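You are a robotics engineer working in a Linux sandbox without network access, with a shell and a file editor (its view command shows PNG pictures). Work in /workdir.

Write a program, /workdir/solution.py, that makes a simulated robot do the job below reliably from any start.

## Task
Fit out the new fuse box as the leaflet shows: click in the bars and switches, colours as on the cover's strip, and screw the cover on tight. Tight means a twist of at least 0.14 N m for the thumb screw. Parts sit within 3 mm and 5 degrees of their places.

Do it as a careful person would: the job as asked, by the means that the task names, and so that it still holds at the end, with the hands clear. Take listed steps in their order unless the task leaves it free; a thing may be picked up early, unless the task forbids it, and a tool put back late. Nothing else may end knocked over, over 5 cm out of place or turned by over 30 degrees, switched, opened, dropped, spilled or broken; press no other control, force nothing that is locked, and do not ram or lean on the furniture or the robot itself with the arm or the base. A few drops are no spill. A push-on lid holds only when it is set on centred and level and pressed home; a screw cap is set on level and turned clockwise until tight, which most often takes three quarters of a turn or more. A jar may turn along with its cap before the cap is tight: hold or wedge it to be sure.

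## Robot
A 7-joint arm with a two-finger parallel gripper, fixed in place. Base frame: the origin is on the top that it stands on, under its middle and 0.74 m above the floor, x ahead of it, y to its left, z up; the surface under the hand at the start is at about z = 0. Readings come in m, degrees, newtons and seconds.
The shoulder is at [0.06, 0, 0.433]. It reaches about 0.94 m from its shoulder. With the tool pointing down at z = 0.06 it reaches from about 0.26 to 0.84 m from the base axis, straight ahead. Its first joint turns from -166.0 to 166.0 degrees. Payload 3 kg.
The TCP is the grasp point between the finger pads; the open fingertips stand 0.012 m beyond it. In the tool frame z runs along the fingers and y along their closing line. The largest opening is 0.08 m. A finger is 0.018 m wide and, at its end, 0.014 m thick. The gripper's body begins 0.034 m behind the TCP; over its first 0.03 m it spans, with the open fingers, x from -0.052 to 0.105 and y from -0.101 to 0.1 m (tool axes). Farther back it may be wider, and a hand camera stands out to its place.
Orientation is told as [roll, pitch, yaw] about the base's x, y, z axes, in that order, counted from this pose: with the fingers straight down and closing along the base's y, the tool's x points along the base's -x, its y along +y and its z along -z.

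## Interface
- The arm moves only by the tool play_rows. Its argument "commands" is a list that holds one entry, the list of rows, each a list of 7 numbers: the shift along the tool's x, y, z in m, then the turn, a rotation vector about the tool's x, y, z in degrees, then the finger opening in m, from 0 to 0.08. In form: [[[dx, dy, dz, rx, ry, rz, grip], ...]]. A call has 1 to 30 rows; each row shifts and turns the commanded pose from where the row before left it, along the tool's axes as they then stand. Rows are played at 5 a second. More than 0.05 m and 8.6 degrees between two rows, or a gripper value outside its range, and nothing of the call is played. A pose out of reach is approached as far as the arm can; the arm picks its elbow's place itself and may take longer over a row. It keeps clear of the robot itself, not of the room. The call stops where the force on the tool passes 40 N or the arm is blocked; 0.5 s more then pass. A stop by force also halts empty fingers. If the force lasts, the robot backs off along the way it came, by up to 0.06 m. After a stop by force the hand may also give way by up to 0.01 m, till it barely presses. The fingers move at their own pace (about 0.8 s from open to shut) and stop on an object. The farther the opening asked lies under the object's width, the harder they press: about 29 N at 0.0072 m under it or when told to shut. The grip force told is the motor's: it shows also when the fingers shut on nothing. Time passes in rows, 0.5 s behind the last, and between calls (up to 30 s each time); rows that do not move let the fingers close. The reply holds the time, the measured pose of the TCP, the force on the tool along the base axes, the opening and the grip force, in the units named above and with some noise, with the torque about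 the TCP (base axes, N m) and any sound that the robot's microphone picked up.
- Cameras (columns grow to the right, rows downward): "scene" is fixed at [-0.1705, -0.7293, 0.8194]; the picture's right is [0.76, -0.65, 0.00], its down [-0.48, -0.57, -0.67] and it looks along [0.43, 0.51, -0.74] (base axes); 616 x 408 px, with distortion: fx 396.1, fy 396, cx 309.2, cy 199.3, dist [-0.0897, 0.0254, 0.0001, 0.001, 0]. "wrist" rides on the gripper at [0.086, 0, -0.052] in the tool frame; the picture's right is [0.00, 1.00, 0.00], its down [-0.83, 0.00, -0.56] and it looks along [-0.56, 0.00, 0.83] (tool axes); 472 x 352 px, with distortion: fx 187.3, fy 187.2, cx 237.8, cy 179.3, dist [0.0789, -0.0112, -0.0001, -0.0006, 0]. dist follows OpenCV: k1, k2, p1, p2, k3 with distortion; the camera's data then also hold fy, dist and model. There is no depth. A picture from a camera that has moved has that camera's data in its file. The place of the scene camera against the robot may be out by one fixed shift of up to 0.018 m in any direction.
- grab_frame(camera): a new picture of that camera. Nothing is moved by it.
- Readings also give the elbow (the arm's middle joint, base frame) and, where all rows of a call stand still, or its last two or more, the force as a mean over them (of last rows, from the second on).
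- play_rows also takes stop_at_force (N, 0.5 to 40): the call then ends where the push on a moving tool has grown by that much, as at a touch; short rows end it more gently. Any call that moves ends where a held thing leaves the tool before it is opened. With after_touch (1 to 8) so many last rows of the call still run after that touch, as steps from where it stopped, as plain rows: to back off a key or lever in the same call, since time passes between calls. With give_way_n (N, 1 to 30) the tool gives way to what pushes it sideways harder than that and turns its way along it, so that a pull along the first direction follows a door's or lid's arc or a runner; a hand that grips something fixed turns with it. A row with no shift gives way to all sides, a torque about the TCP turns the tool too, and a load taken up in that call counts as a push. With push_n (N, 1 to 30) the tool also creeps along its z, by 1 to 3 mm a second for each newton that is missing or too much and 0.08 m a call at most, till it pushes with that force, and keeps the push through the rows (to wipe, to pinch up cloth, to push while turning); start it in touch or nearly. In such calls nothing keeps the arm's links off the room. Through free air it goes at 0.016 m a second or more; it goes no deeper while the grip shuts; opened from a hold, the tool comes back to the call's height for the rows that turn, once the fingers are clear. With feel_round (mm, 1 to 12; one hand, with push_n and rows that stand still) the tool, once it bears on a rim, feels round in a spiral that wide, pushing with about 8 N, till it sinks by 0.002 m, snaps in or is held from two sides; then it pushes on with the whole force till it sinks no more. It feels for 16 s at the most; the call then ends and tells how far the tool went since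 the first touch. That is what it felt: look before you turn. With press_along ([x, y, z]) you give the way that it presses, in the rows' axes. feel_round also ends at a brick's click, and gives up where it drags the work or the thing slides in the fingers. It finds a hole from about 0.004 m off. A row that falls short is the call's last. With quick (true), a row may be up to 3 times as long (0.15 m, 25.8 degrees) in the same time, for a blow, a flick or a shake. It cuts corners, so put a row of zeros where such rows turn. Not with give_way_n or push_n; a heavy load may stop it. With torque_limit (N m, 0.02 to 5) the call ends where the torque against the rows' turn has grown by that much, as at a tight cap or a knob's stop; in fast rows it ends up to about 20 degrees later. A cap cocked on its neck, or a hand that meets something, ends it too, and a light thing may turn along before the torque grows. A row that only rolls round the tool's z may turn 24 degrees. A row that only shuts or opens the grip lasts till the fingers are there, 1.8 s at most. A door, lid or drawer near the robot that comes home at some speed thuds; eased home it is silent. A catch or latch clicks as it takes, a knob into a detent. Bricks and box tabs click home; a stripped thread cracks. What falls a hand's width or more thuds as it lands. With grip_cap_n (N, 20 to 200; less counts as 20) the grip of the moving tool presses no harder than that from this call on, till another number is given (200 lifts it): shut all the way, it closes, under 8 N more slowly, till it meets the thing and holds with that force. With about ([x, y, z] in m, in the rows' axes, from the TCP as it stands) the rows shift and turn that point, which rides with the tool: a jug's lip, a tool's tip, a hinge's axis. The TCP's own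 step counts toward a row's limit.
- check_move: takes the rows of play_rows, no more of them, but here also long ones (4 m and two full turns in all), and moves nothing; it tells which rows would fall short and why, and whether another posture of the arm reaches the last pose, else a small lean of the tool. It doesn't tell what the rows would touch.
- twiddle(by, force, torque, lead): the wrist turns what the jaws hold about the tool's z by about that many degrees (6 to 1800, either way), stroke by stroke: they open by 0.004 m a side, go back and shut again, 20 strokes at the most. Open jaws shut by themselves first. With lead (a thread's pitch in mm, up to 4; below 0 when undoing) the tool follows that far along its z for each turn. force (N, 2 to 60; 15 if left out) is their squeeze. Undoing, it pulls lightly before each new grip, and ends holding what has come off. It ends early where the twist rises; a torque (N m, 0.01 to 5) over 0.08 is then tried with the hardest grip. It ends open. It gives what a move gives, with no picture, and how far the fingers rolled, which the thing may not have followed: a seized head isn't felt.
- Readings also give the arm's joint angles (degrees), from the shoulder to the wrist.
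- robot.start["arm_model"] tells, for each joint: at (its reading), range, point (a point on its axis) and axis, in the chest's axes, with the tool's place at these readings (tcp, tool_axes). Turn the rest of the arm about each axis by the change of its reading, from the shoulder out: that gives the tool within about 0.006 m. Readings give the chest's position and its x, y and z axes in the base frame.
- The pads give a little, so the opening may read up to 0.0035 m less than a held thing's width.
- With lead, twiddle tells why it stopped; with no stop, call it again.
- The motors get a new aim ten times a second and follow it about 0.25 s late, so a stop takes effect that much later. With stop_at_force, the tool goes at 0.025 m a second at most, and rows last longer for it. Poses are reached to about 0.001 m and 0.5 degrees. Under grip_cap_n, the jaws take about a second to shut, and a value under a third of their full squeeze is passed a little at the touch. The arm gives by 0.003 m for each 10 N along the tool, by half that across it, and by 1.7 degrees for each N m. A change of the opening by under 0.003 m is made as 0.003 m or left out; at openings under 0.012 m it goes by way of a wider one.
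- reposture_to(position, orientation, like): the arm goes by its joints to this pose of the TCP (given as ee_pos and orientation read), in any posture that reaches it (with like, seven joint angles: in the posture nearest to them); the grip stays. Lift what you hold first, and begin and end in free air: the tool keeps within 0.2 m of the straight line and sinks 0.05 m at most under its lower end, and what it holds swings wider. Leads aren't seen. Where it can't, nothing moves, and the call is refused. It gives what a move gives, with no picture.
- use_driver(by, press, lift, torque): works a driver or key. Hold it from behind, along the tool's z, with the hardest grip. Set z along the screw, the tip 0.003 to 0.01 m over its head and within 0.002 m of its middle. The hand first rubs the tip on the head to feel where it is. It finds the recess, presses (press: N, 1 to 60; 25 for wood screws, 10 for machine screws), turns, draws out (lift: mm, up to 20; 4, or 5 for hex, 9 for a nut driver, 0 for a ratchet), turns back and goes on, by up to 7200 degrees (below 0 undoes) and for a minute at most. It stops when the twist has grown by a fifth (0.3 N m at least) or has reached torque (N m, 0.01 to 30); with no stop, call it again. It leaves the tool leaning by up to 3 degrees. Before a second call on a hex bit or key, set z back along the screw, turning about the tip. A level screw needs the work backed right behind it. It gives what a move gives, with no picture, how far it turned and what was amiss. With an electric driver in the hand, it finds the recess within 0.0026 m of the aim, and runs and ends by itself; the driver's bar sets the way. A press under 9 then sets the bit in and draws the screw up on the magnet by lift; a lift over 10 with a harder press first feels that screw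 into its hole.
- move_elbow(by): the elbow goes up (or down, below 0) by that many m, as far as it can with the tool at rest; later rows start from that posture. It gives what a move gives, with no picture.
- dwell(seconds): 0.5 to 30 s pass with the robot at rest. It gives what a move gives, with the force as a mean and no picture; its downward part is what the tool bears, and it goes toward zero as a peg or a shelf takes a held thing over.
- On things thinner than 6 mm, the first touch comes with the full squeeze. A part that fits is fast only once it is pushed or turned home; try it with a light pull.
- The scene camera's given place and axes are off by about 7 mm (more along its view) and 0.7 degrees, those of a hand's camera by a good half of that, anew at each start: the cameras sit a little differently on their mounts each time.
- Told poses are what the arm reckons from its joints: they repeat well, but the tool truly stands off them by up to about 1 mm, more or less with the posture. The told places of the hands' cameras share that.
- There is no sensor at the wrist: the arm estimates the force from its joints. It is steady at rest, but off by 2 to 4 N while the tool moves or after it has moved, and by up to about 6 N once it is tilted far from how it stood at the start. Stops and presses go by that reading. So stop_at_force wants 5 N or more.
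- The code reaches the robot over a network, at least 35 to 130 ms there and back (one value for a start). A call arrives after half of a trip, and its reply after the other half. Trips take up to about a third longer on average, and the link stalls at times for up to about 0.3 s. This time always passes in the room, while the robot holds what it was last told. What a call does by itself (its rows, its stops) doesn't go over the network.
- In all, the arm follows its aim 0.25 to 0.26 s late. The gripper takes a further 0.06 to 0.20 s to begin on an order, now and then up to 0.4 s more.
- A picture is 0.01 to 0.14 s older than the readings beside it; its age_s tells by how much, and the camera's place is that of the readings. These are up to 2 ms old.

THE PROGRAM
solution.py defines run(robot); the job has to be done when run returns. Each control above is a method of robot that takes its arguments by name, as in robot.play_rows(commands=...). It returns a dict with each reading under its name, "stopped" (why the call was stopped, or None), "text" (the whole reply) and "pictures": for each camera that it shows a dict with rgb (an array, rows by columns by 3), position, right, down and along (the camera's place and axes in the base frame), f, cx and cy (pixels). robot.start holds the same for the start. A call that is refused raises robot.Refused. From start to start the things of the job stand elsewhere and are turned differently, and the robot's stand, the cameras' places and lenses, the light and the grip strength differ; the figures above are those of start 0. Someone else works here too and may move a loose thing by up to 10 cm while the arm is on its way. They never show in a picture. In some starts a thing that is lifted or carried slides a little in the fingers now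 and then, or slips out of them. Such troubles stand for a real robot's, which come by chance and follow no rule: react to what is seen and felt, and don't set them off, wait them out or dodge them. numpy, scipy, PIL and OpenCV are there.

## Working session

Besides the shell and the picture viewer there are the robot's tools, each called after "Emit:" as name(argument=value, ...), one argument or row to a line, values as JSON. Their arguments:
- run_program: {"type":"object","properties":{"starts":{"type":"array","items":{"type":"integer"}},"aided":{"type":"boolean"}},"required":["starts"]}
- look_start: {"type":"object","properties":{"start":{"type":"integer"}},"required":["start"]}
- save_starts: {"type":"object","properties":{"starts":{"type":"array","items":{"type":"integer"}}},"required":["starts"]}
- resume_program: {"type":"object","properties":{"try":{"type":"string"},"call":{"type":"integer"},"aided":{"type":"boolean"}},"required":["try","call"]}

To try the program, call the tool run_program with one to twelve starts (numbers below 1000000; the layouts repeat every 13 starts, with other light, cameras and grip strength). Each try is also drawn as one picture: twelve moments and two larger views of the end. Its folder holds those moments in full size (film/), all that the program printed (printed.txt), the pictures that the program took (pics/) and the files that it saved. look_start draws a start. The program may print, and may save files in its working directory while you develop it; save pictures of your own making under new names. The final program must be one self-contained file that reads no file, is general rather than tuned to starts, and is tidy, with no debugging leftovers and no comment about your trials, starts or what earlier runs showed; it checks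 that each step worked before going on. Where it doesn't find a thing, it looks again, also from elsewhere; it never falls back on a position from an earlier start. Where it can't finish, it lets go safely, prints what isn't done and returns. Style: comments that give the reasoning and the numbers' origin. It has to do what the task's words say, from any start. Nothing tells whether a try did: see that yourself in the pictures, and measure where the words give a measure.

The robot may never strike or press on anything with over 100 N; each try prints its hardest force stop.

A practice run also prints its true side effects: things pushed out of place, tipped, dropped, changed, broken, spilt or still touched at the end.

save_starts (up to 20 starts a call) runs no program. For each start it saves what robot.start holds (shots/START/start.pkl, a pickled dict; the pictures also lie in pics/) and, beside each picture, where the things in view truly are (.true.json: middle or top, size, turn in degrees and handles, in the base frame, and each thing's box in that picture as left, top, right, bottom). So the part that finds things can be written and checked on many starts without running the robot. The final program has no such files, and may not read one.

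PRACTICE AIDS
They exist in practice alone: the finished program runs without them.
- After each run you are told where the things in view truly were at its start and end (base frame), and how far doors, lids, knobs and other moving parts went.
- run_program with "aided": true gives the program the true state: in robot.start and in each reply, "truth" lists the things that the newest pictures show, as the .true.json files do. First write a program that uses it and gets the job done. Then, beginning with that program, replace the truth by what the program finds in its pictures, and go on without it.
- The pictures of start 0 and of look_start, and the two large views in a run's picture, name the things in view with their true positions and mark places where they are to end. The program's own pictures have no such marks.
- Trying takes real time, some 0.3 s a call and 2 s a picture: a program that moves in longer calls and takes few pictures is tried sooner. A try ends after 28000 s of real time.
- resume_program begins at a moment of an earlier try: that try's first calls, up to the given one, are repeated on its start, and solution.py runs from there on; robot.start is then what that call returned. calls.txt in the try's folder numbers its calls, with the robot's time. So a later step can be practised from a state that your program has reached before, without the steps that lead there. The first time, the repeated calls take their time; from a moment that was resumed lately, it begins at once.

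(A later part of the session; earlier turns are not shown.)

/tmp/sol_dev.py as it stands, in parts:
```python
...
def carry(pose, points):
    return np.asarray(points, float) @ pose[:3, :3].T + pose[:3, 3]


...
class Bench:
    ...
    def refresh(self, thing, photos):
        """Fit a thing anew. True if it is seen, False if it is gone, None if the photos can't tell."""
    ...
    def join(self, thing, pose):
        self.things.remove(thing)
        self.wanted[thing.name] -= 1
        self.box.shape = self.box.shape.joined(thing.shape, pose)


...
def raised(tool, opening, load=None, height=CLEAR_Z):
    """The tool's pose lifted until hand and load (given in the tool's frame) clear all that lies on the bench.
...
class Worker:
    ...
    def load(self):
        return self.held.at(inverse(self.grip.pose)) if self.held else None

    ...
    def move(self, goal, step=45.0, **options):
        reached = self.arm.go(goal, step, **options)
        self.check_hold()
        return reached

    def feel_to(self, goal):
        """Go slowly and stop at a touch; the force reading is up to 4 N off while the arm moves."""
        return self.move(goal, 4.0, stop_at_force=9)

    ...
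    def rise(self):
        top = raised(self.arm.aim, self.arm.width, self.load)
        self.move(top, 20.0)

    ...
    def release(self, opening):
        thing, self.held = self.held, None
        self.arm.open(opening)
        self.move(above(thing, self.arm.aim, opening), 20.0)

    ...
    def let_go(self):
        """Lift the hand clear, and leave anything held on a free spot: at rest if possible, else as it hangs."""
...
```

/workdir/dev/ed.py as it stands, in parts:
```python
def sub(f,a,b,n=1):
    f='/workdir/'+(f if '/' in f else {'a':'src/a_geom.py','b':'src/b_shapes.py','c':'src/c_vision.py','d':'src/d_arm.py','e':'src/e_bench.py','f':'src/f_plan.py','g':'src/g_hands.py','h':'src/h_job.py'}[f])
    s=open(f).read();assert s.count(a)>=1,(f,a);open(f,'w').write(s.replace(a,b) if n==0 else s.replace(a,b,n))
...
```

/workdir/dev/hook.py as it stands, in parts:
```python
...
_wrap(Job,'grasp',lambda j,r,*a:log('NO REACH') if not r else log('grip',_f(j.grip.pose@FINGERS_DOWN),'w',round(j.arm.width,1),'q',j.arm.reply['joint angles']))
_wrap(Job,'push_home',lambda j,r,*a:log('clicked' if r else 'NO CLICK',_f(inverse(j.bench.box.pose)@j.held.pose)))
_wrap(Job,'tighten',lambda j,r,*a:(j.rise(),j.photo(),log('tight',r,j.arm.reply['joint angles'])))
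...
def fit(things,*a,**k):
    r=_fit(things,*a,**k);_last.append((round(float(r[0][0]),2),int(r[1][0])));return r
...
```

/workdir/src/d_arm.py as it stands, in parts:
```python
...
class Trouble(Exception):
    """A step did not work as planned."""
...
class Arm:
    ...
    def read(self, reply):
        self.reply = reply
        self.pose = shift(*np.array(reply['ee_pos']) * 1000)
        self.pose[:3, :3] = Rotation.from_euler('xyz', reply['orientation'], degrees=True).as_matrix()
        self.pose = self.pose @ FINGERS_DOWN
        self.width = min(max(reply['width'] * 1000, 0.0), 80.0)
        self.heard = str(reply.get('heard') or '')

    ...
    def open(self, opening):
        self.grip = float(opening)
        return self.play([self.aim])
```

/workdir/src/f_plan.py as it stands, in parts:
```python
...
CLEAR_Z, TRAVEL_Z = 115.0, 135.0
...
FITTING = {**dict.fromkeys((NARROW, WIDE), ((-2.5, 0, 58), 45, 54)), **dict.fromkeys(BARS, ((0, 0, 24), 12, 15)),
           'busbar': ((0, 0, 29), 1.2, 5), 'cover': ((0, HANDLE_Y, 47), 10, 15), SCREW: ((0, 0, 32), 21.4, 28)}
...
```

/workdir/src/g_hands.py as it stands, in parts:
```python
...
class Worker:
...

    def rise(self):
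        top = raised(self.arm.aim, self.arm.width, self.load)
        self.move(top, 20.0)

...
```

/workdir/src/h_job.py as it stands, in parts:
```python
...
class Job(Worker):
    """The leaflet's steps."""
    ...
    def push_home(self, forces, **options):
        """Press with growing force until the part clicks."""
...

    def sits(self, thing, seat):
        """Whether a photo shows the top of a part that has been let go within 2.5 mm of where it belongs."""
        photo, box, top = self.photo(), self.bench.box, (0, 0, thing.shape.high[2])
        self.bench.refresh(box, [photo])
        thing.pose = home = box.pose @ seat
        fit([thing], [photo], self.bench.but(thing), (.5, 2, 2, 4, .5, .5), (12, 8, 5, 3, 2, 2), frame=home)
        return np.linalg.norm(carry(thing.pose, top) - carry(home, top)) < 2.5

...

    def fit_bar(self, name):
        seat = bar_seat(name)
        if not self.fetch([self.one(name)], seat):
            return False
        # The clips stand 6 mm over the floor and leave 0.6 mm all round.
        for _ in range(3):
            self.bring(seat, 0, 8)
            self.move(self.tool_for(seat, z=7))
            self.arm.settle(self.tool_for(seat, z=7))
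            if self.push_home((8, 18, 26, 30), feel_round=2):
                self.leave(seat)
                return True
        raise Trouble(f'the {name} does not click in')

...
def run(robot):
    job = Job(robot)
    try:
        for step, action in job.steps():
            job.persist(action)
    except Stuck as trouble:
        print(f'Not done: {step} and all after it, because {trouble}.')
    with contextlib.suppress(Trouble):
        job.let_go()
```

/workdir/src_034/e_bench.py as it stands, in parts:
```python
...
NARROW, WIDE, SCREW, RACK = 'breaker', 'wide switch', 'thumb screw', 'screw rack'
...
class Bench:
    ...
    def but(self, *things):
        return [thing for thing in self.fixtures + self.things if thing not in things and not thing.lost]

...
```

```bash
cd /workdir; sed 's/  */ /g' runs/036_start63/log.txt | grep -v "photo$" | cut -c1-210 | head -70
```

```text
 740 === step 0 clock 1342.9 cpu 1
 740 === step 1 clock 1342.9 cpu 1
 740 === step 2 clock 1342.9 cpu 1
 740 === step 3 clock 1342.9 cpu 1
 740 === step 4 clock 1342.9 cpu 1
 740 === step 5 clock 1342.9 cpu 1
 740 === step 6 clock 1342.9 cpu 1
 740 === step 7 clock 1342.9 cpu 1
 740 === step 8 clock 1342.9 cpu 1
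 740 === step 9 clock 1342.9 cpu 1
 740 === step 10 clock 1342.9 cpu 1
 740 === step 11 clock 1342.9 cpu 1
 740 === step 12 clock 1342.9 cpu 1
 740 === step 13 clock 1342.9 cpu 1
 740 === step 14 clock 1342.9 cpu 1
 740 === step 15 clock 1342.9 cpu 1
 740 === step 16 clock 1342.9 cpu 1
 741 fit_cover
 741 complete [cover]
 741 grasp cover@[-19.6 280.4 -0. -0. -0.1 -7.6] 
 741 NO REACH
 741 make_way cover@[-19.6 280.4 -0. -0. -0.1 -7.6] [337.6 251.7 45.5 0. -0.1 5.1]
 741 shift_cover cover@[-19.6 280.4 -0. -0. -0.1 -7.6] [337.6 251.7 45.5 0. -0.1 5.1] [] [stand@[0. 0. 0. 0. 0. 0.],wall@[344.1 528.4 0. 0. 0. -4.9],box@[337.6 251.7 0.5 0. -0.1 5.1]] []
 741 drag cover@[-19.6 280.4 -0. -0. -0.1 -7.6] [-100.5 154.6 0. ]
 741 grasp cover@[-19.6 280.4 -0. -0. -0.1 -7.6] 
 744 untwist [48.1, 33.7, 53.9, 141.9, -34.6, 36.0, -119.3] -> [83.2, 20.0, 24.5, 143.6, 1.5, 30.2, -145.1]
 745 untwist [83.2, 20.0, 24.5, 143.6, 1.5, 30.2, -145.1] -> [97.8, 18.5, 11.5, 143.5, 11.1, 30.7, -152.0]
 748 refresh box None [(0.0, 0), (0.0, 0), (0.0, 0), (0.0, 0), (0.0, 0)] moved [0. 0. 0. 0. 0. 0.]
 750 > play_ro {'stop_at_force': 9} [-146.9 308.9 47.8] F [-1.5, 0.1, -1.3] w 54.5 STOP stopped in row 23: the force on the tool changed by as much as was asked; the commanded pose now lies on the r 
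 751 TROUBLE the fingers do not get round the cover
 752 find_again cover@[-19.3 280.6 -0. -0. -0.1 -7.5]
 754 untwist [91.2, -9.6, 17.1, 139.8, 13.2, 62.1, -150.4] -> [108.9, -9.2, -0.3, 140.0, 10.2, 61.6, -148.0]
 756 untwist [90.7, -15.9, 15.2, 148.4, 5.8, 47.1, -4.1] -> [105.0, -15.4, 0.8, 148.5, 0.4, 46.9, -0.2]
 759 pick_out cover@[-19.3 280.6 -0. -0. -0.1 -7.5] [-19.3 280.6 0. ]
 759 refresh box True [(0.82, 398)] moved [ 0.1 0.1 0. -0. -0. -0. ]
 767 untwist [128.9, -8.5, -17.4, 151.6, -4.4, 36.5, -152.6] -> [113.7, -8.1, -1.8, 151.6, -0.6, 36.4, -155.2]
 770 pin 10 [-85.7 248.3 23.5] -> (array([-85.7, 248.3, 24.5]), [0.0, -0.0, 1.0], np.float64(4.8)) cpu 11
 770 found cover@[-85.7 248.3 -0. -0. -0. -7.4]
 770 fit_cover
 770 complete [cover]
 770 grasp cover@[-85.7 248.3 -0. -0. -0. -7.4] 
 770 NO REACH
 770 make_way cover@[-85.7 248.3 -0. -0. -0. -7.4] [337.6 251.8 45.5 0. -0.1 5.1]
 770 shift_cover cover@[-85.7 248.3 -0. -0. -0. -7.4] [337.6 251.8 45.5 0. -0.1 5.1] [] [stand@[0. 0. 0. 0. 0. 0.],wall@[344.1 528.4 0. 0. 0. -4.9],box@[337.7 251.8 0.5 0. -0.1 5.1]] []
 770 set_aside cover@[-85.7 248.3 -0. -0. -0. -7.4] [337.6 251.8 45.5 0. -0.1 5.1] []
 770 nudge cover@[-85.7 248.3 -0. -0. -0. -7.4]
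 772 untwist [134.1, -8.6, -22.7, 151.3, -5.6, 36.8, -151.5] -> [109.9, -8.1, 2.2, 151.6, 0.4, 36.5, -155.9]
 776 > play_ro {'stop_at_force': 9} [-79.1 301.6 48.4] F [-0.2, -0.2, -1.3] w 0.0 
 777 > play_ro {'push_n': 7} [-79. 302.1 47.6] F [-1.0, -0.3, -0.5] w 0.0 STOP stopped in row 3: the force on the tool passed its limit at 40 N (the readings are from after the stop); the c 
 778 > play_ro {'push_n': 7} [-109.3 479.5 47.8] F [0.3, -1.2, 4.5] w 0.0 
 778 TROUBLE there is no room to move the cover
 779 find_again cover@[-116.9 425.6 -0. -0. -0. -7.4]
 784 found cover@[-113.3 413.8 -0. -0. -0. -6.6]
 784 fit_cover
 784 complete [cover]
 784 grasp cover@[-113.3 413.8 -0. -0. -0. -6.6] 
 789 refresh box None [(0.0, 0), (0.0, 0), (0.0, 0), (0.0, 0), (0.0, 0)] moved [0. 0. 0. 0. 0. 0.]
 791 > play_ro {'stop_at_force': 9} [-117.9 367.8 47.3] F [0.3, -0.2, -1.5] w 26.1 
 792 shut 11.9
 792 grip [ 0.4 -46.1 47.2 -0.2 0.3 179.8] w 11.9 q [113.3, 35.9, -0.6, 145.7, -14.8, -1.4, -45.5]
 792 bring [ 0. 0. 45. 0. 0. 0.] 0 21
 797 hold True [0.88, 0.87, 0.38, 0.28, 0.42, 0.89] [ 0.2 -45.6 47.6 -0.2 0.5 180. ]
 797 refresh box True [(0.87, 709)] moved [-0.1 -0.2 0. -0. 0. 0. ]
 799 > play_ro {'stop_at_force': 9} [341.6 205.8 114.6] F [-0.7, -0.2, -3.0] w 11.9 
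 800 hold True [0.84, 0.84, 0.44, 0.28, 0.42, 0.85] [ 0.2 -45.6 47.7 0.3 -0.5 -180. ]
 800 refresh box True [(0.84, 548)] moved [ 0. -0. 0. 0. 0. 0.1]
 806 > play_ro {'stop_at_force': 9} [342. 206.2 93.2] F [0.9, -0.7, -2.6] w 11.9 
 808 === step 17 clock 1490.0 cpu 91
 809 END photos 8 cpu 91 clock 1490.8
```

```bash
cd /workdir; python - <<'E'
import pickle,glob,cv2,numpy as np
ims=[]
for n in (62,64,65,66,67,68,69,70,71,72,73):
    ps=sorted(glob.glob(f'runs/034_start{n}/p[0-9]*.pkl'))
    im=np.array(pickle.load(open(ps[-1],'rb'))['pic']['rgb'])[...,::-1].copy()
    cv2.putText(im,str(n),(5,20),0,.7,(0,255,255),2);ims.append(im)
ims.append(ims[0]*0)
cv2.imwrite('v/a.png',np.vstack([np.hstack(ims[i:i+4]) for i in (0,4,8)]))
E
for n in 62 64 65 66 67 68 69 70 71 72 73; do echo $n $(grep -c "tight True" runs/034_start$n/log.txt) $(grep "twiddle" runs/034_start$n/log.txt | grep -c "torque asked") $(grep -c "twiddle" runs/034_start$n/log.txt); done | tr '\n' ';'; grep twiddle runs/034_start66/log.txt | tail -3 | sed 's/  */ /g' | cut -c1-420
```

```text
62 2 4 20;64 2 4 22;65 2 4 20;66 2 4 21;67 2 4 21;68 2 4 22;69 2 4 22;70 2 4 21;71 2 4 21;72 2 4 20;73 2 4 22; 801 > twiddle {'by': 60, 'force': 40, 'torque': 0.2, 'lead': 0.8} [379.3 -36.9 98.6] F [-1.9, -0.6, 1.4] w 31.8 orientation: [0.1, -0.1, 57.8] | ft_torque: [0.11, -0.31, -0.13] | fingers rolled: 60.0 | strokes: 1
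 803 > twiddle {'by': 60, 'force': 40, 'torque': 0.2, 'lead': 0.8} [379.4 -35. 99.2] F [-3.4, -0.7, 1.2] w 31.8 STOP the twist at the wrist rose to the torque asked for orientation: [-0.1, 0.2, 95.5] | ft_torque: [-0.2, -0.5, -0.05] | fingers rolled: 51.0 | strokes: 2
 805 > twiddle {'by': 60, 'force': 40, 'torque': 0.2, 'lead': 0.8} [379.4 -36.3 97.7] F [-3.6, -1.8, 1.6] w 31.8 STOP the twist at the wrist rose to the torque asked for orientation: [-0.1, -0.2, 114.4] | ft_torque: [0.18, -0.35, 0.13] | fingers rolled: 2.0 | strokes: 2
```

View /workdir/v/a.png

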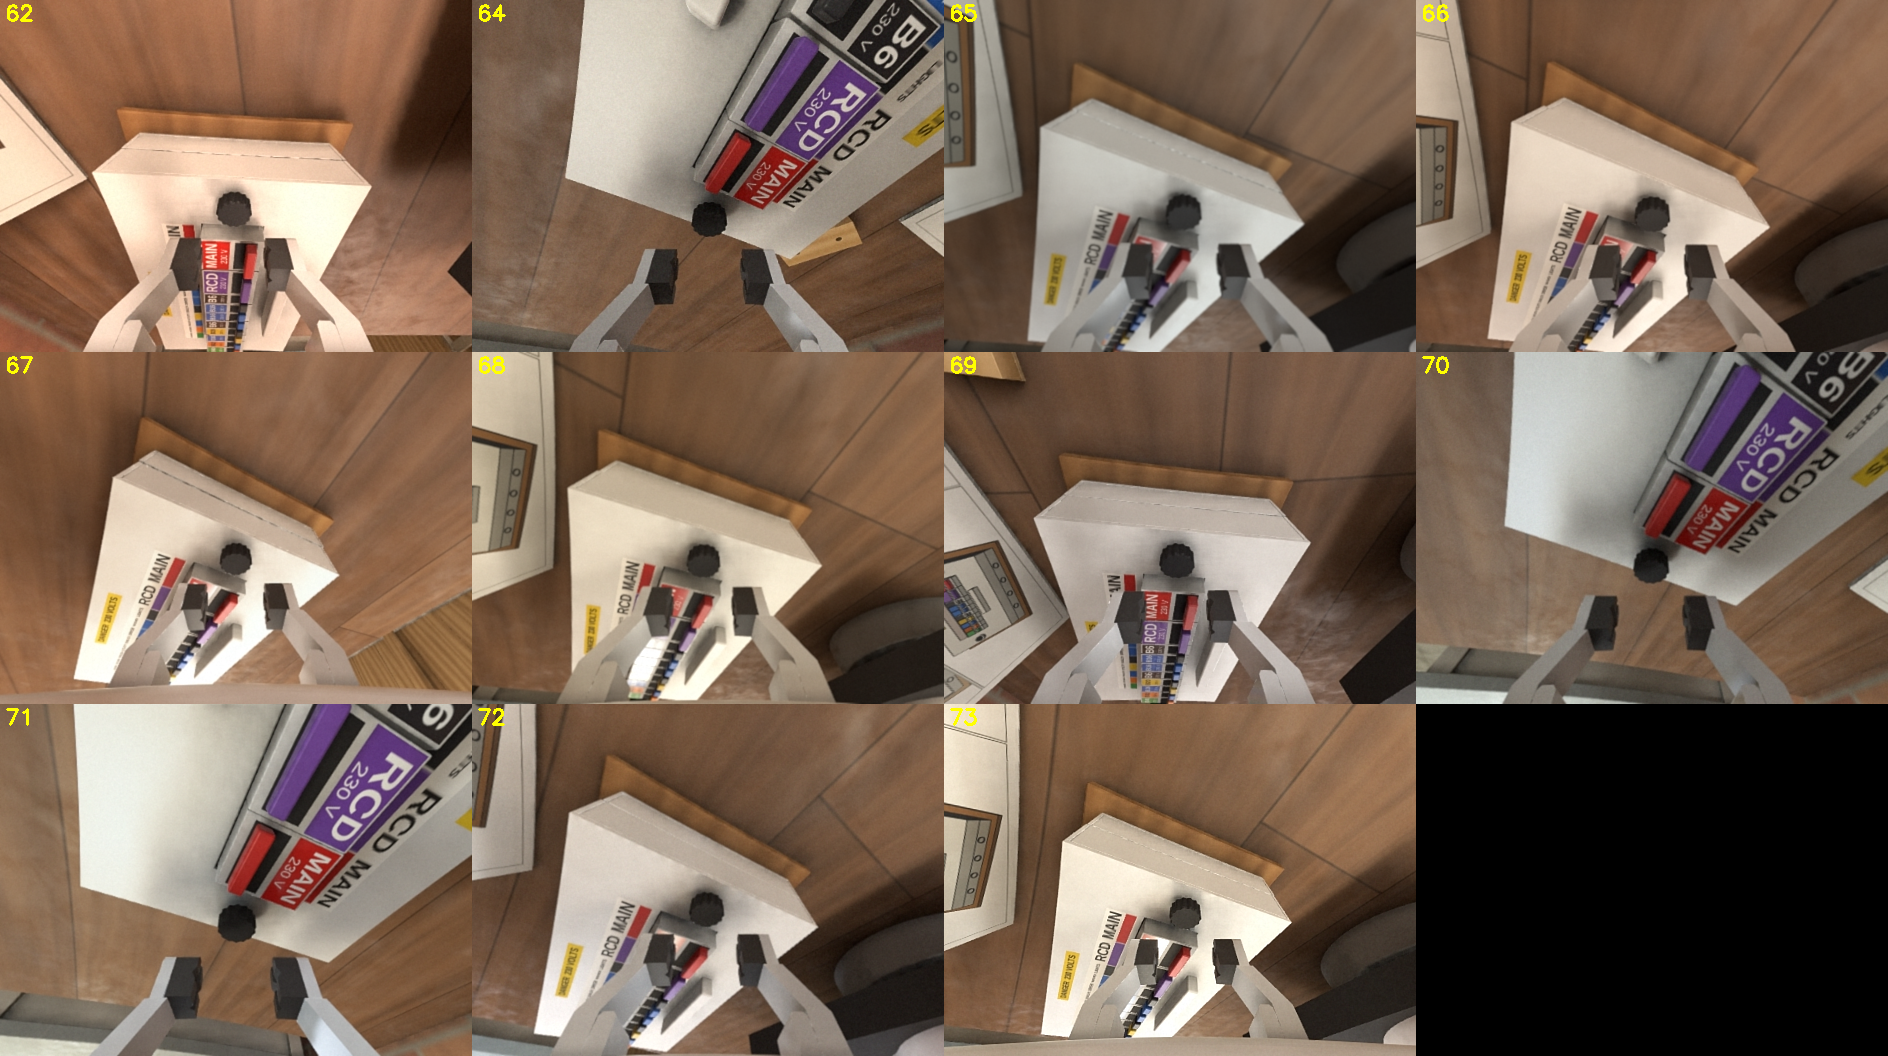

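```bash
cd /workdir/dev; cat > e_.py <<'E'
from ed import *
sub('g','''    def rise(self):
        top = raised(self.arm.aim, self.arm.width, self.load)
        self.move(top, 20.0)''','''    def rise(self, height=CLEAR_Z):
        self.move(raised(self.arm.aim, self.arm.width, self.load, height), 20.0)''')
sub('h','''        job.let_go()
''','''        job.let_go()
        job.rise(2 * CLEAR_Z)
''') if open('../src/h_job.py').read().endswith('job.let_go()\n') else open('../src/h_job.py','a').write('\n        job.rise(2 * CLEAR_Z)\n')
sub('h','within 2.5 mm of where','within 3 mm of where')
sub('h','carry(home, top)) < 2.5','carry(home, top)) < 3')
E
python e_.py; tail -12 ../src/h_job.py; cat > x_sits.py <<'E'
_s0=Job.sits
def _s1(self,t,seat):
    r=_s0(self,t,seat);first=not hasattr(t,'once');t.once=1
    return r and not first
Job.sits=_s1
E
cd ..; python dev/mk.py extra=dev/x_sits.py stop=15
```

```text
def run(robot):
    job = Job(robot)
    try:
        for step, action in job.steps():
            job.persist(action)
    except Stuck as trouble:
        print(f'Not done: {step} and all after it, because {trouble}.')
    with contextlib.suppress(Trouble):
        job.let_go()
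        job.rise(2 * CLEAR_Z)
```

Emit:
run_program(
  starts=[67,71],
)

```text
start 67: the program ran to its end; ended at 431 s after 228 calls; force stops 1, the hardest at 40 N; side effects: none; picture: runs/037_start67/film.png
truly, at the start (base frame, m): back box middle [0.536, 0.214, 0.038], turned -140.0 degrees; front cover middle [0.738, 0.525, 0.025], turned -114.0 degrees; busbar middle [0.663, 0.105, 0.012], turned -111.0 degrees; earth bar middle [0.776, 0.225, 0.015], turned -130.0 degrees; neutral bar middle [0.868, 0.227, 0.015], turned -134.0 degrees; mains isolator middle [0.362, 0.077, 0.035], turned -137.0 degrees; trip unit middle [0.435, -0.002, 0.035], turned -123.0 degrees; black circuit breaker middle [0.537, -0.122, 0.035], turned -162.0 degrees; blue circuit breaker middle [0.238, 0.093, 0.035], turned -118.0 degrees; blue circuit breaker middle [0.374, -0.249, 0.035], turned -110.0 degrees; black circuit breaker middle [0.277, -0.049, 0.035], turned -132.0 degrees; yellow circuit breaker middle [0.39, -0.099, 0.035], turned -144.0 degrees; blue circuit breaker middle [0.222, -0.124, 0.035], turned -105.0 degrees; orange circuit breaker middle [0.335, -0.135, 0.035], turned -139.0 degrees; green circuit breaker middle [0.323, -0.007, 0.035], turned -122.0 degrees; thumb screw middle [0.625, -0.032, 0.023], turned -140.0 degrees
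truly, at the end (base frame, m): back box middle [0.542, 0.185, 0.043], turned -137.0 degrees; front cover middle [0.738, 0.525, 0.025], turned -114.0 degrees; busbar middle [0.661, 0.103, 0.012], turned -112.0 degrees; earth bar middle [0.776, 0.225, 0.015], turned -130.0 degrees; neutral bar middle [0.733, 0.083, 0.015], turned 87.0 degrees; mains isolator middle [0.362, 0.077, 0.035], turned -137.0 degrees; trip unit middle [0.435, -0.002, 0.035], turned -123.0 degrees; black circuit breaker middle [0.537, -0.122, 0.035], turned -162.0 degrees; blue circuit breaker middle [0.238, 0.093, 0.035], turned -118.0 degrees; blue circuit breaker middle [0.374, -0.249, 0.035], turned -110.0 degrees; black circuit breaker middle [0.277, -0.049, 0.035], turned -132.0 degrees; yellow circuit breaker middle [0.39, -0.099, 0.035], turned -144.0 degrees; blue circuit breaker middle [0.222, -0.124, 0.035], turned -105.0 degrees; orange circuit breaker middle [0.335, -0.135, 0.035], turned -139.0 degrees; green circuit breaker middle [0.323, -0.007, 0.035], turned -122.0 degrees; thumb screw middle [0.625, -0.032, 0.023], turned -140.0 degrees
Not done: the neutral bar and all after it, because something is in the way of the neutral bar.

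start 71: the program ran to its end; ended at 1671 s after 691 calls; force stops 1, the hardest at 40 N; side effects: none; picture: runs/037_start71/film.png
truly, at the start (base frame, m): back box middle [0.288, -0.173, 0.038], turned -92.0 degrees; front cover middle [0.22, 0.187, 0.025], turned -83.0 degrees; busbar middle [0.425, -0.134, 0.012], turned -84.0 degrees; earth bar middle [0.378, 0.095, 0.015], turned -90.0 degrees; neutral bar middle [0.426, 0.094, 0.015], turned -98.0 degrees; mains isolator middle [0.084, -0.285, 0.035], turned -57.0 degrees; trip unit middle [0.346, -0.393, 0.035], turned -91.0 degrees; black circuit breaker middle [0.343, -0.492, 0.035], turned -80.0 degrees; blue circuit breaker middle [0.09, -0.38, 0.035], turned -84.0 degrees; blue circuit breaker middle [0.416, -0.588, 0.035], turned -105.0 degrees; black circuit breaker middle [0.103, -0.445, 0.035], turned -113.0 degrees; yellow circuit breaker middle [0.243, -0.419, 0.035], turned -81.0 degrees; blue circuit breaker middle [0.266, -0.642, 0.035], turned -114.0 degrees; orange circuit breaker middle [0.461, -0.435, 0.035], turned -73.0 degrees; green circuit breaker middle [0.121, -0.521, 0.035], turned -122.0 degrees; thumb screw middle [0.45, -0.287, 0.023], turned -97.0 degrees
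truly, at the end (base frame, m): back box middle [0.303, -0.309, 0.038], turned -94.0 degrees; front cover middle [0.22, 0.187, 0.025], turned -83.0 degrees; busbar middle [0.27, -0.288, 0.03], turned -94.0 degrees; earth bar middle [0.367, -0.253, 0.033], turned 86.0 degrees; neutral bar middle [0.358, -0.373, 0.033], turned -94.0 degrees; mains isolator middle [0.084, -0.285, 0.035], turned -57.0 degrees; trip unit middle [0.435, -0.514, 0.035], turned -62.0 degrees; black circuit breaker middle [0.314, -0.522, 0.035], turned -92.0 degrees; blue circuit breaker middle [0.09, -0.38, 0.035], turned -84.0 degrees; blue circuit breaker middle [0.416, -0.588, 0.035], turned -105.0 degrees; black circuit breaker middle [0.103, -0.445, 0.035], turned -113.0 degrees; yellow circuit breaker middle [0.214, -0.51, 0.035], turned -92.0 degrees; blue circuit breaker middle [0.266, -0.642, 0.035], turned -114.0 degrees; orange circuit breaker middle [0.461, -0.435, 0.035], turned -73.0 degrees; green circuit breaker middle [0.121, -0.521, 0.035], turned -122.0 degrees; thumb screw middle [0.45, -0.287, 0.023], turned -97.0 degrees
Not done: the busbar and all after it, because there is no way to move the busbar to a free spot.
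```

```bash
cd /workdir; sed 's/  */ /g' runs/037_start67/log.txt | grep -A32 "SITS" | grep -v "photo$" | head -44 | cut -c1-200; echo; sed 's/  */ /g' runs/037_start71/log.txt | grep "SITS\|TROUBLE\|clicked\|=== step\|grip \[\|HEARD" | cut -c1-170 | sed -n 8,50p
```

```text
 109 SITS False neutral bar (0.81, 161) [0.1 0.5 1. ]
 109 grasp neutral bar@[ 527.8 129.6 18.7 -0.9 2.6 -139.3] [[[ -0.3 0. 22.8 179.9 0.5 -0.2],12,15]]
 112 refresh box True [(0.91, 352)] moved [-0.4 -0.1 0. -0. -0. 0. ]
 114 > play_ro {'stop_at_force': 9} [530.2 128.1 59.4] F [0.9, 0.0, 0.0] w 15.3 STOP stopped in row 19: the force on the tool passed its limit at 40 N (the readings are from after the stop); the 
 115 TROUBLE the fingers do not get round the neutral bar
 116 find_again neutral bar@[ 528.1 129.9 18.7 -0.9 2.6 -139.2]
 121 pick_out neutral bar@[ 528.1 129.9 18.7 -0.9 2.6 -139.2] [528.4 129.5 0. ]
 121 refresh box True [(0.91, 472)] moved [-0.4 0.5 0. 0. 0. -0.1]
 129 untwist [-10.0, 18.9, 22.7, 138.0, -17.5, 25.5, -138.1] -> [15.7, 17.1, -0.8, 138.6, 0.7, 24.2, -150.9]
 132 pin 10 [529. 128.8 32.4] -> (array([529.6, 128.3, 32.6]), [0.0, -0.09, 1.0], np.float64(3.2)) cpu 122
 132 found neutral bar@[530.5 127.3 18.2 -5. -2.1 40.5]
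 132 fit_bar neutral bar
 132 complete [neutral bar]
 132 grasp neutral bar@[530.5 127.3 18.2 -5. -2.1 40.5] 
 132 NO REACH
 132 make_way neutral bar@[530.5 127.3 18.2 -5. -2.1 40.5] [ 529. 129.4 17.6 -0. 0. -139.5]
 132 set_aside neutral bar@[530.5 127.3 18.2 -5. -2.1 40.5] [ 529. 129.4 17.6 -0. 0. -139.5] []
 132 grasp neutral bar@[530.5 127.3 18.2 -5. -2.1 40.5] [[[ -0. -0.2 35. -124.7 124.7 5.4],74,80],[[ -0. -0.2 35. -124.7 -124.7 -5.4],74,80],[[ -0. -0. 35. -127.3 127.3 0. ],74,80]] 
 137 refresh box True [(0.93, 366)] moved [ 0.1 0.2 0. -0. -0. -0.1]
 139 > play_ro {'stop_at_force': 9} [529. 129.2 53.5] F [1.6, 1.7, 2.1] w 79.9 
 140 shut 73.3
 140 grip [ 0.5 -0.7 35.5 3.9 -3.9 89.9] w 73.3 q [18.9, 38.7, -2.0, 133.2, 7.9, 8.0, -120.8]
 140 put_down neutral bar@[ 559.6 68.3 0. -0. -0. -139.5]
 141 > play_ro {} [528.6 129.5 171. ] F [0.2, 0.7, -1.6] w 73.0 HEARD pop 
 143 untwist [56.8, 29.6, -42.8, 135.5, 37.7, 24.6, 32.8] -> [18.3, 20.7, -9.5, 137.8, -3.2, 19.3, 61.9]
 146 hold True [0.42, 0.35, 0.39, 0.39, 0.41, 0.49, 0.4, 0.35] [ -0.3 -2.6 36.2 25.8 -25.7 87. ]
 146 TROUBLE the neutral bar has swung in the fingers

 169 === step 3 clock 316.5 cpu 123
 179 grip [ -0.1 -0.1 22.8 0.2 -0.2 179.7] w 11.3 q [14.3, 40.1, -0.5, 148.6, -2.8, -8.8, -65.2]
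 194 > play_ro {'push_n': 18} [ 342.1 -375.1 40.9] F [-6.8, 7.8, 16.8] w 11.3 HEARD snap 
 195 clicked [60. 60.3 18. -0.1 0.2 -0.3]
 198 SITS False neutral bar (0.84, 199) [0.1 0.5 0.4]
 204 grip [ 0.1 -0.1 24. -0.5 0.8 -179.7] w 11.3 q [-50.8, 39.6, -1.6, 134.6, 0.7, 7.1, -140.9]
 212 SITS True neutral bar (0.86, 173) [0. 0.4 0.5]
 212 === step 4 clock 390.3 cpu 124
 221 grip [ 0.2 0.2 23.1 0.3 -0.3 -179.9] w 11.3 q [18.7, 39.9, -3.8, 155.1, -9.1, -14.9, -65.9]
 235 > play_ro {'push_n': 8, 'feel_round': 2} [ 346.8 -254.8 41.4] F [-0.4, -0.7, 0.4] w 11.3 STOP stopped in row 8: it sank and bears again, or is held from two sides; t
 236 clicked [-61. 59.7 18.2 -0. 0.7 -0. ]
 239 SITS False earth bar (0.95, 140) [0.2 0.4 0.9]
 245 TROUBLE the fingers do not get round the earth bar
 270 TROUBLE the fingers do not get round the earth bar
 295 grip [ -0.4 0.1 34.6 -0.2 -0.1 -90.2] w 73.3 q [-40.5, 33.9, 2.8, 150.2, 18.7, -4.1, -54.5]
 296 > play_ro {} [ 373.9 -277.7 169.8] F [-1.5, 0.0, -0.5] w 73.2 HEARD pop 
 300 TROUBLE the earth bar has swung in the fingers
 317 grip [ 0.2 -0.5 35.7 0.2 -0. -90.2] w 73.3 q [-39.5, 49.7, 0.7, 110.0, -1.9, 20.4, -109.7]
 338 grip [-0.1 0.4 22.9 0. -0. -0.1] w 11.3 q [-48.1, 68.3, -2.1, 72.2, 3.1, 39.6, 101.1]
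 350 > play_ro {'push_n': 18} [ 366.9 -254. 40.8] F [-3.6, 1.9, 18.8] w 11.3 HEARD snap 
 351 clicked [-60.3 59.7 17.9 0.5 0.2 -0.4]
 354 SITS True earth bar (0.95, 141) [-0.2 0.1 0.9]
 354 === step 5 clock 631.2 cpu 152
 363 grip [ 0.4 -0.1 29.3 0.2 -0.1 -0. ] w 0.9 q [-20.6, 39.1, -3.5, 147.0, -18.8, -6.7, 79.4]
 377 > play_ro {'push_n': 8, 'feel_round': 2} [ 269.8 -289.8 47.1] F [-0.2, -0.2, 2.2] w 0.9 STOP stopped in row 8: it sank and bears again, or is held from two sides; th
 378 clicked [-18.5 -34.3 17.7 -0. 0.4 -0.4]
 381 SITS False busbar (0.69, 257) [-0.4 0.2 1.2]
 387 TROUBLE the fingers do not get round the busbar
 411 TROUBLE there is no way to move the busbar to a free spot
 434 TROUBLE there is no way to move the busbar to a free spot
 458 TROUBLE there is no way to move the busbar to a free spot
 481 TROUBLE there is no way to move the busbar to a free spot
 504 TROUBLE there is no way to move the busbar to a free spot
 527 TROUBLE there is no way to move the busbar to a free spot
 550 TROUBLE there is no way to move the busbar to a free spot
 574 TROUBLE there is no way to move the busbar to a free spot
 597 TROUBLE there is no way to move the busbar to a free spot
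 620 TROUBLE there is no way to move the busbar to a free spot
 643 TROUBLE there is no way to move the busbar to a free spot
 666 TROUBLE there is no way to move the busbar to a free spot
 689 TROUBLE there is no way to move the busbar to a free spot
```

```bash
cd /workdir/dev; cat ../runs/034_start*/log.txt | grep SITS | grep "switch\|breaker" | sed 's/[][(),]/ /g' | awk '{n=NF; d=sqrt($(n-2)^2+$(n-1)^2+$n^2); printf "%.1f\n", d}' | sort -n | tail -8 | tr '\n' ' '; cat > e_.py <<'E'
from ed import *
s=open('../src/h_job.py').read()
a=s.index("    def sits(self");b=s.index("    def fit_bar(")
s=s[:a]+'''    def sits(self, switch, seat):
        """Whether a photo shows the top of a switch that has been let go within 3 mm of where it belongs."""
        photo, box, top = self.photo(), self.bench.box, (0, 0, switch.shape.high[2])
        self.bench.refresh(box, [photo])
        switch.pose = home = box.pose @ seat
        fit([switch], [photo], self.bench.but(switch), (.5, 2, 2, 4, .5, .5), (12, 8, 5, 3, 2, 2), frame=home)
        return np.linalg.norm(carry(switch.pose, top) - carry(home, top)) < 3

    def leave(self, seat):
        """Let go of a fitted part. If a switch then stands askew, the open fingers press on its two shoulders."""
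        thing, tool = self.held, self.arm.aim
        self.release(FITTING[thing.name][2])
        if thing.name in (NARROW, WIDE) and not self.sits(thing, seat):
            self.feel_to(tool)
            self.push_home((10, 20, 28))
            self.rise(CLEAR_Z + 15)
            if not self.sits(thing, seat):
                raise Trouble(f'the {thing.name} does not stay on the rail')
        self.bench.join(thing, seat)

'''+s[b:]
open('../src/h_job.py','w').write(s)
E
python e_.py; cat > x_sits.py <<'E'
_s0=Job.sits
def _s1(self,t,seat):
    r=_s0(self,t,seat);t.once=getattr(t,'once',0)+1
    return r and t.once>(2 if len(self.done) in (1,4,9) else 1)
Job.sits=_s1
E
cd ..; sed -i "s/_f(inverse(j.bench.box.pose)@j.held.pose)))/j.held and _f(inverse(j.bench.box.pose)@j.held.pose)))/" dev/hook.py; python dev/mk.py extra=dev/x_sits.py stop=15
```

```text
1.1 1.2 1.3 1.7 1.7 1.7 1.9 2.3 
```

Emit:
run_program(
  starts=[67,71],
)

```text
start 67: the program ran to its end; ended at 1149 s after 636 calls; force stops 0; side effects: none; picture: runs/038_start67/film.png
truly, at the start (base frame, m): back box middle [0.536, 0.214, 0.038], turned -140.0 degrees; front cover middle [0.738, 0.525, 0.025], turned -114.0 degrees; busbar middle [0.663, 0.105, 0.012], turned -111.0 degrees; earth bar middle [0.776, 0.225, 0.015], turned -130.0 degrees; neutral bar middle [0.868, 0.227, 0.015], turned -134.0 degrees; mains isolator middle [0.362, 0.077, 0.035], turned -137.0 degrees; trip unit middle [0.435, -0.002, 0.035], turned -123.0 degrees; black circuit breaker middle [0.537, -0.122, 0.035], turned -162.0 degrees; blue circuit breaker middle [0.238, 0.093, 0.035], turned -118.0 degrees; blue circuit breaker middle [0.374, -0.249, 0.035], turned -110.0 degrees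; black circuit breaker middle [0.277, -0.049, 0.035], turned -132.0 degrees; yellow circuit breaker middle [0.39, -0.099, 0.035], turned -144.0 degrees; blue circuit breaker middle [0.222, -0.124, 0.035], turned -105.0 degrees; orange circuit breaker middle [0.335, -0.135, 0.035], turned -139.0 degrees; green circuit breaker middle [0.323, -0.007, 0.035], turned -122.0 degrees; thumb screw middle [0.625, -0.032, 0.023], turned -140.0 degrees
truly, at the end (base frame, m): back box middle [0.536, 0.214, 0.038], turned -140.0 degrees; front cover middle [0.738, 0.525, 0.025], turned -114.0 degrees; busbar middle [0.527, 0.251, 0.03], turned -139.0 degrees; earth bar middle [0.62, 0.207, 0.033], turned -140.0 degrees; neutral bar middle [0.529, 0.129, 0.033], turned -139.0 degrees; mains isolator middle [0.468, 0.156, 0.066], turned -140.0 degrees; trip unit middle [0.495, 0.179, 0.066], turned -140.0 degrees; black circuit breaker middle [0.515, 0.197, 0.066], turned -140.0 degrees; blue circuit breaker middle [0.543, 0.22, 0.066], turned -140.0 degrees; blue circuit breaker middle [0.529, 0.208, 0.066], turned -140.0 degrees; black circuit breaker middle [0.556, 0.232, 0.066], turned -140.0 degrees; yellow circuit breaker middle [0.57, 0.243, 0.066], turned -140.0 degrees; blue circuit breaker middle [0.584, 0.254, 0.066], turned -140.0 degrees; orange circuit breaker middle [0.597, 0.266, 0.066], turned -139.0 degrees; green circuit breaker middle [0.612, 0.279, 0.066], turned -139.0 degrees; leaflet middle [0.852, -0.035, 0.133], turned -132.0 degrees
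Not done: the cover and all after it, because dev stop.

start 71: the program ran to its end; ended at 1085 s after 661 calls; force stops 4, the hardest at 60 N; side effects: none; picture: runs/038_start71/film.png
truly, at the start (base frame, m): back box middle [0.288, -0.173, 0.038], turned -92.0 degrees; front cover middle [0.22, 0.187, 0.025], turned -83.0 degrees; busbar middle [0.425, -0.134, 0.012], turned -84.0 degrees; earth bar middle [0.378, 0.095, 0.015], turned -90.0 degrees; neutral bar middle [0.426, 0.094, 0.015], turned -98.0 degrees; mains isolator middle [0.084, -0.285, 0.035], turned -57.0 degrees; trip unit middle [0.346, -0.393, 0.035], turned -91.0 degrees; black circuit breaker middle [0.343, -0.492, 0.035], turned -80.0 degrees; blue circuit breaker middle [0.09, -0.38, 0.035], turned -84.0 degrees; blue circuit breaker middle [0.416, -0.588, 0.035], turned -105.0 degrees; black circuit breaker middle [0.103, -0.445, 0.035], turned -113.0 degrees; yellow circuit breaker middle [0.243, -0.419, 0.035], turned -81.0 degrees; blue circuit breaker middle [0.266, -0.642, 0.035], turned -114.0 degrees; orange circuit breaker middle [0.461, -0.435, 0.035], turned -73.0 degrees; green circuit breaker middle [0.121, -0.521, 0.035], turned -122.0 degrees; thumb screw middle [0.45, -0.287, 0.023], turned -97.0 degrees
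truly, at the end (base frame, m): back box middle [0.284, -0.312, 0.038], turned -92.0 degrees; front cover middle [0.22, 0.187, 0.025], turned -83.0 degrees; busbar middle [0.251, -0.292, 0.03], turned -92.0 degrees; earth bar middle [0.346, -0.254, 0.033], turned -92.0 degrees; neutral bar middle [0.341, -0.374, 0.033], turned -93.0 degrees; mains isolator middle [0.28, -0.402, 0.066], turned -92.0 degrees; trip unit middle [0.282, -0.367, 0.066], turned -92.0 degrees; black circuit breaker middle [0.285, -0.285, 0.066], turned -92.0 degrees; blue circuit breaker middle [0.284, -0.321, 0.066], turned -92.0 degrees; blue circuit breaker middle [0.284, -0.303, 0.066], turned -92.0 degrees; black circuit breaker middle [0.283, -0.339, 0.066], turned -92.0 degrees; yellow circuit breaker middle [0.286, -0.267, 0.066], turned -92.0 degrees; blue circuit breaker middle [0.287, -0.249, 0.066], turned -92.0 degrees; orange circuit breaker middle [0.287, -0.231, 0.066], turned -92.0 degrees; green circuit breaker middle [0.288, -0.213, 0.066], turned -92.0 degrees; thumb screw middle [0.45, -0.287, 0.023], turned -97.0 degrees
Not done: the cover and all after it, because dev stop.
```

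```bash
cd /workdir; sed 's/  */ /g' runs/038_start71/log.txt | grep -B3 -A2 "passed its limit" | cut -c1-190 | head -40; sed 's/  */ /g' runs/038_start71/log.txt | grep "TROUBLE\|HEARD pop" | cut -c1-140; sed 's/  */ /g' runs/038_start67/log.txt | grep -A12 "SITS" | head -30 | cut -c1-140
```

```text
 372 SITS False breaker (0.89, 114) [ 0. -0.3 -0.1]
 373 > play_ro {'stop_at_force': 9} [ 282.9 -336.6 89.7] F [-0.9, -0.9, 0.6] w 54.7 
 373 push_home [10,20,28]
 374 > play_ro {'push_n': 10} [ 283.1 -337. 87.4] F [-0.7, 1.5, 2.5] w 54.7 STOP stopped in row 3: the force on the tool passed its limit at 48 N (the readings are from after the stop); the 
 375 > play_ro {'push_n': 20} [ 283.3 -337.1 87.3] F [-3.5, 6.7, 21.0] w 54.7 
 376 > play_ro {'push_n': 28} [ 283.3 -337.1 87.3] F [-4.5, 8.1, 26.8] w 54.7 
--
 498 SITS False breaker (0.87, 104) [ 0.1 0.1 -0.1]
 499 > play_ro {'stop_at_force': 9} [ 285.6 -282.8 88.8] F [-0.4, 0.0, 0.4] w 54.7 
 499 push_home [10,20,28]
 500 > play_ro {'push_n': 10} [ 285.5 -283.1 87.1] F [-1.0, 0.8, 0.9] w 54.7 STOP stopped in row 3: the force on the tool passed its limit at 40 N (the readings are from after the stop); the
 501 > play_ro {'push_n': 20} [ 285.6 -283.2 87. ] F [-4.0, 4.9, 19.4] w 54.7 
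 502 > play_ro {'push_n': 28} [ 285.6 -283.2 87. ] F [-5.5, 6.8, 28.3] w 54.7 
--
 564 SITS False breaker (0.94, 126) [ 0.3 0. -0.1]
 565 > play_ro {'stop_at_force': 9} [ 287.3 -247.7 89.5] F [-0.5, 0.1, -0.4] w 54.7 
 565 push_home [10,20,28]
 566 > play_ro {'push_n': 10} [ 287.1 -247.8 87.2] F [-1.3, -0.1, -0.3] w 54.6 STOP stopped in row 3: the force on the tool passed its limit at 60 N (the readings are from after the stop); t
 567 > play_ro {'push_n': 20} [ 287.2 -247.9 87.2] F [-4.5, 3.7, 18.3] w 54.7 
 568 > play_ro {'push_n': 28} [ 287.2 -247.9 87.2] F [-5.9, 4.9, 27.0] w 54.7 
--
 597 SITS False breaker (0.92, 128) [ 0.5 0.2 -0.2]
 598 > play_ro {'stop_at_force': 9} [ 287.8 -229.3 89.1] F [-0.1, -0.7, 0.4] w 54.7 
 598 push_home [10,20,28]
 599 > play_ro {'push_n': 10} [ 287.9 -229.3 88.1] F [-0.1, 0.8, 1.5] w 54.7 STOP stopped in row 3: the force on the tool passed its limit at 40 N (the readings are from after the stop); the
 600 > play_ro {'push_n': 20} [ 287.7 -229.2 87.1] F [-3.6, 2.1, 20.1] w 54.7 
 601 > play_ro {'push_n': 28} [ 287.7 -229.2 87. ] F [-5.1, 3.3, 29.3] w 54.7 
 322 TROUBLE the wide switch does not stay on the rail
 331 > play_ro {} [ 282.5 -362.4 173.3] F [-1.2, 1.2, -2.8] w 44.9 HEARD pop 
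 447 TROUBLE the breaker does not stay on the rail
 459 > play_ro {} [ 284.3 -299.8 174. ] F [-0.6, -0.3, -1.7] w 44.7 HEARD pop 
 637 TROUBLE the breaker does not stay on the rail
 646 > play_ro {} [ 289. -209.1 172.9] F [-1.1, -0.1, -0.9] w 44.7 HEARD pop 
 185 SITS False wide switch (0.97, 190) [-0.9 -0. 0. ]
 186 > play_ro {'stop_at_force': 9} [468.4 157.4 90. ] F [1.8, -0.2, 0.3] w 53.8 
 186 push_home [10,20,28]
 187 > play_ro {'push_n': 10} [469.1 157.4 87.5] F [-2.8, -1.2, 8.7] w 53.7 
 188 > play_ro {'push_n': 20} [469.1 157.3 87.5] F [-6.3, -2.6, 19.5] w 53.7 
 189 > play_ro {'push_n': 28} [469.1 157.3 87.5] F [-9.1, -3.6, 27.8] w 53.7 
 190 > play_ro {'push_n': 2} [469.1 157.4 87.5] F [-1.2, -0.4, 3.7] w 53.7 
 190 NO CLICK None
 192 photo
 192 refresh box True [(0.82, 591)] moved [ 0.2 0.2 0. 0. -0. -0. ]
 192 SITS True wide switch (1.0, 176) [-1.1 0.1 0. ]
 192 === step 7 clock 376.9 cpu 110
 193 fit_switch [purple,2,54.00]
 193 grasp wide switch@[ 434.2 -1.7 -0. 0. 0. -122.7] 
 198 photo
 198 refresh box True [(0.74, 306), (0.74, 306), (0.74, 306), (0.42, 271), (0.53, 330)] moved [-0.9 0. -0. -0. -0. -0. ]
 200 > play_ro {'stop_at_force': 9} [436.5 0.3 58.4] F [0.5, 1.0, -1.0] w 60.8 
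 201 shut 0.0
 202 TROUBLE the fingers do not get round the wide switch
 203 find_again wide switch@[ 434.7 -2. -0. 0. 0. -123. ]
 208 photo
 208 pick_out wide switch@[ 434.7 -2. -0. 0. 0. -123. ] [434.7 -2. 0. ]
 208 refresh box True [(0.84, 570)] moved [-0.1 -0.3 0. -0. 0. 0.1]
--
 247 SITS False wide switch (0.9, 178) [-1.2 0.1 0.3]
 248 > play_ro {'stop_at_force': 9} [496.2 180.7 88.4] F [1.5, -0.5, 1.4] w 53.8 
 248 push_home [10,20,28]
 249 > play_ro {'push_n': 10} [496.2 180.9 87.5] F [-1.0, -1.7, 10.1] w 53.8 
 250 > play_ro {'push_n': 20} [496.2 180.9 87.5] F [-4.3, -3.0, 20.1] w 53.8 
 251 > play_ro {'push_n': 28} [496.2 180.9 87.5] F [-6.5, -3.9, 27.7] w 53.8 
```

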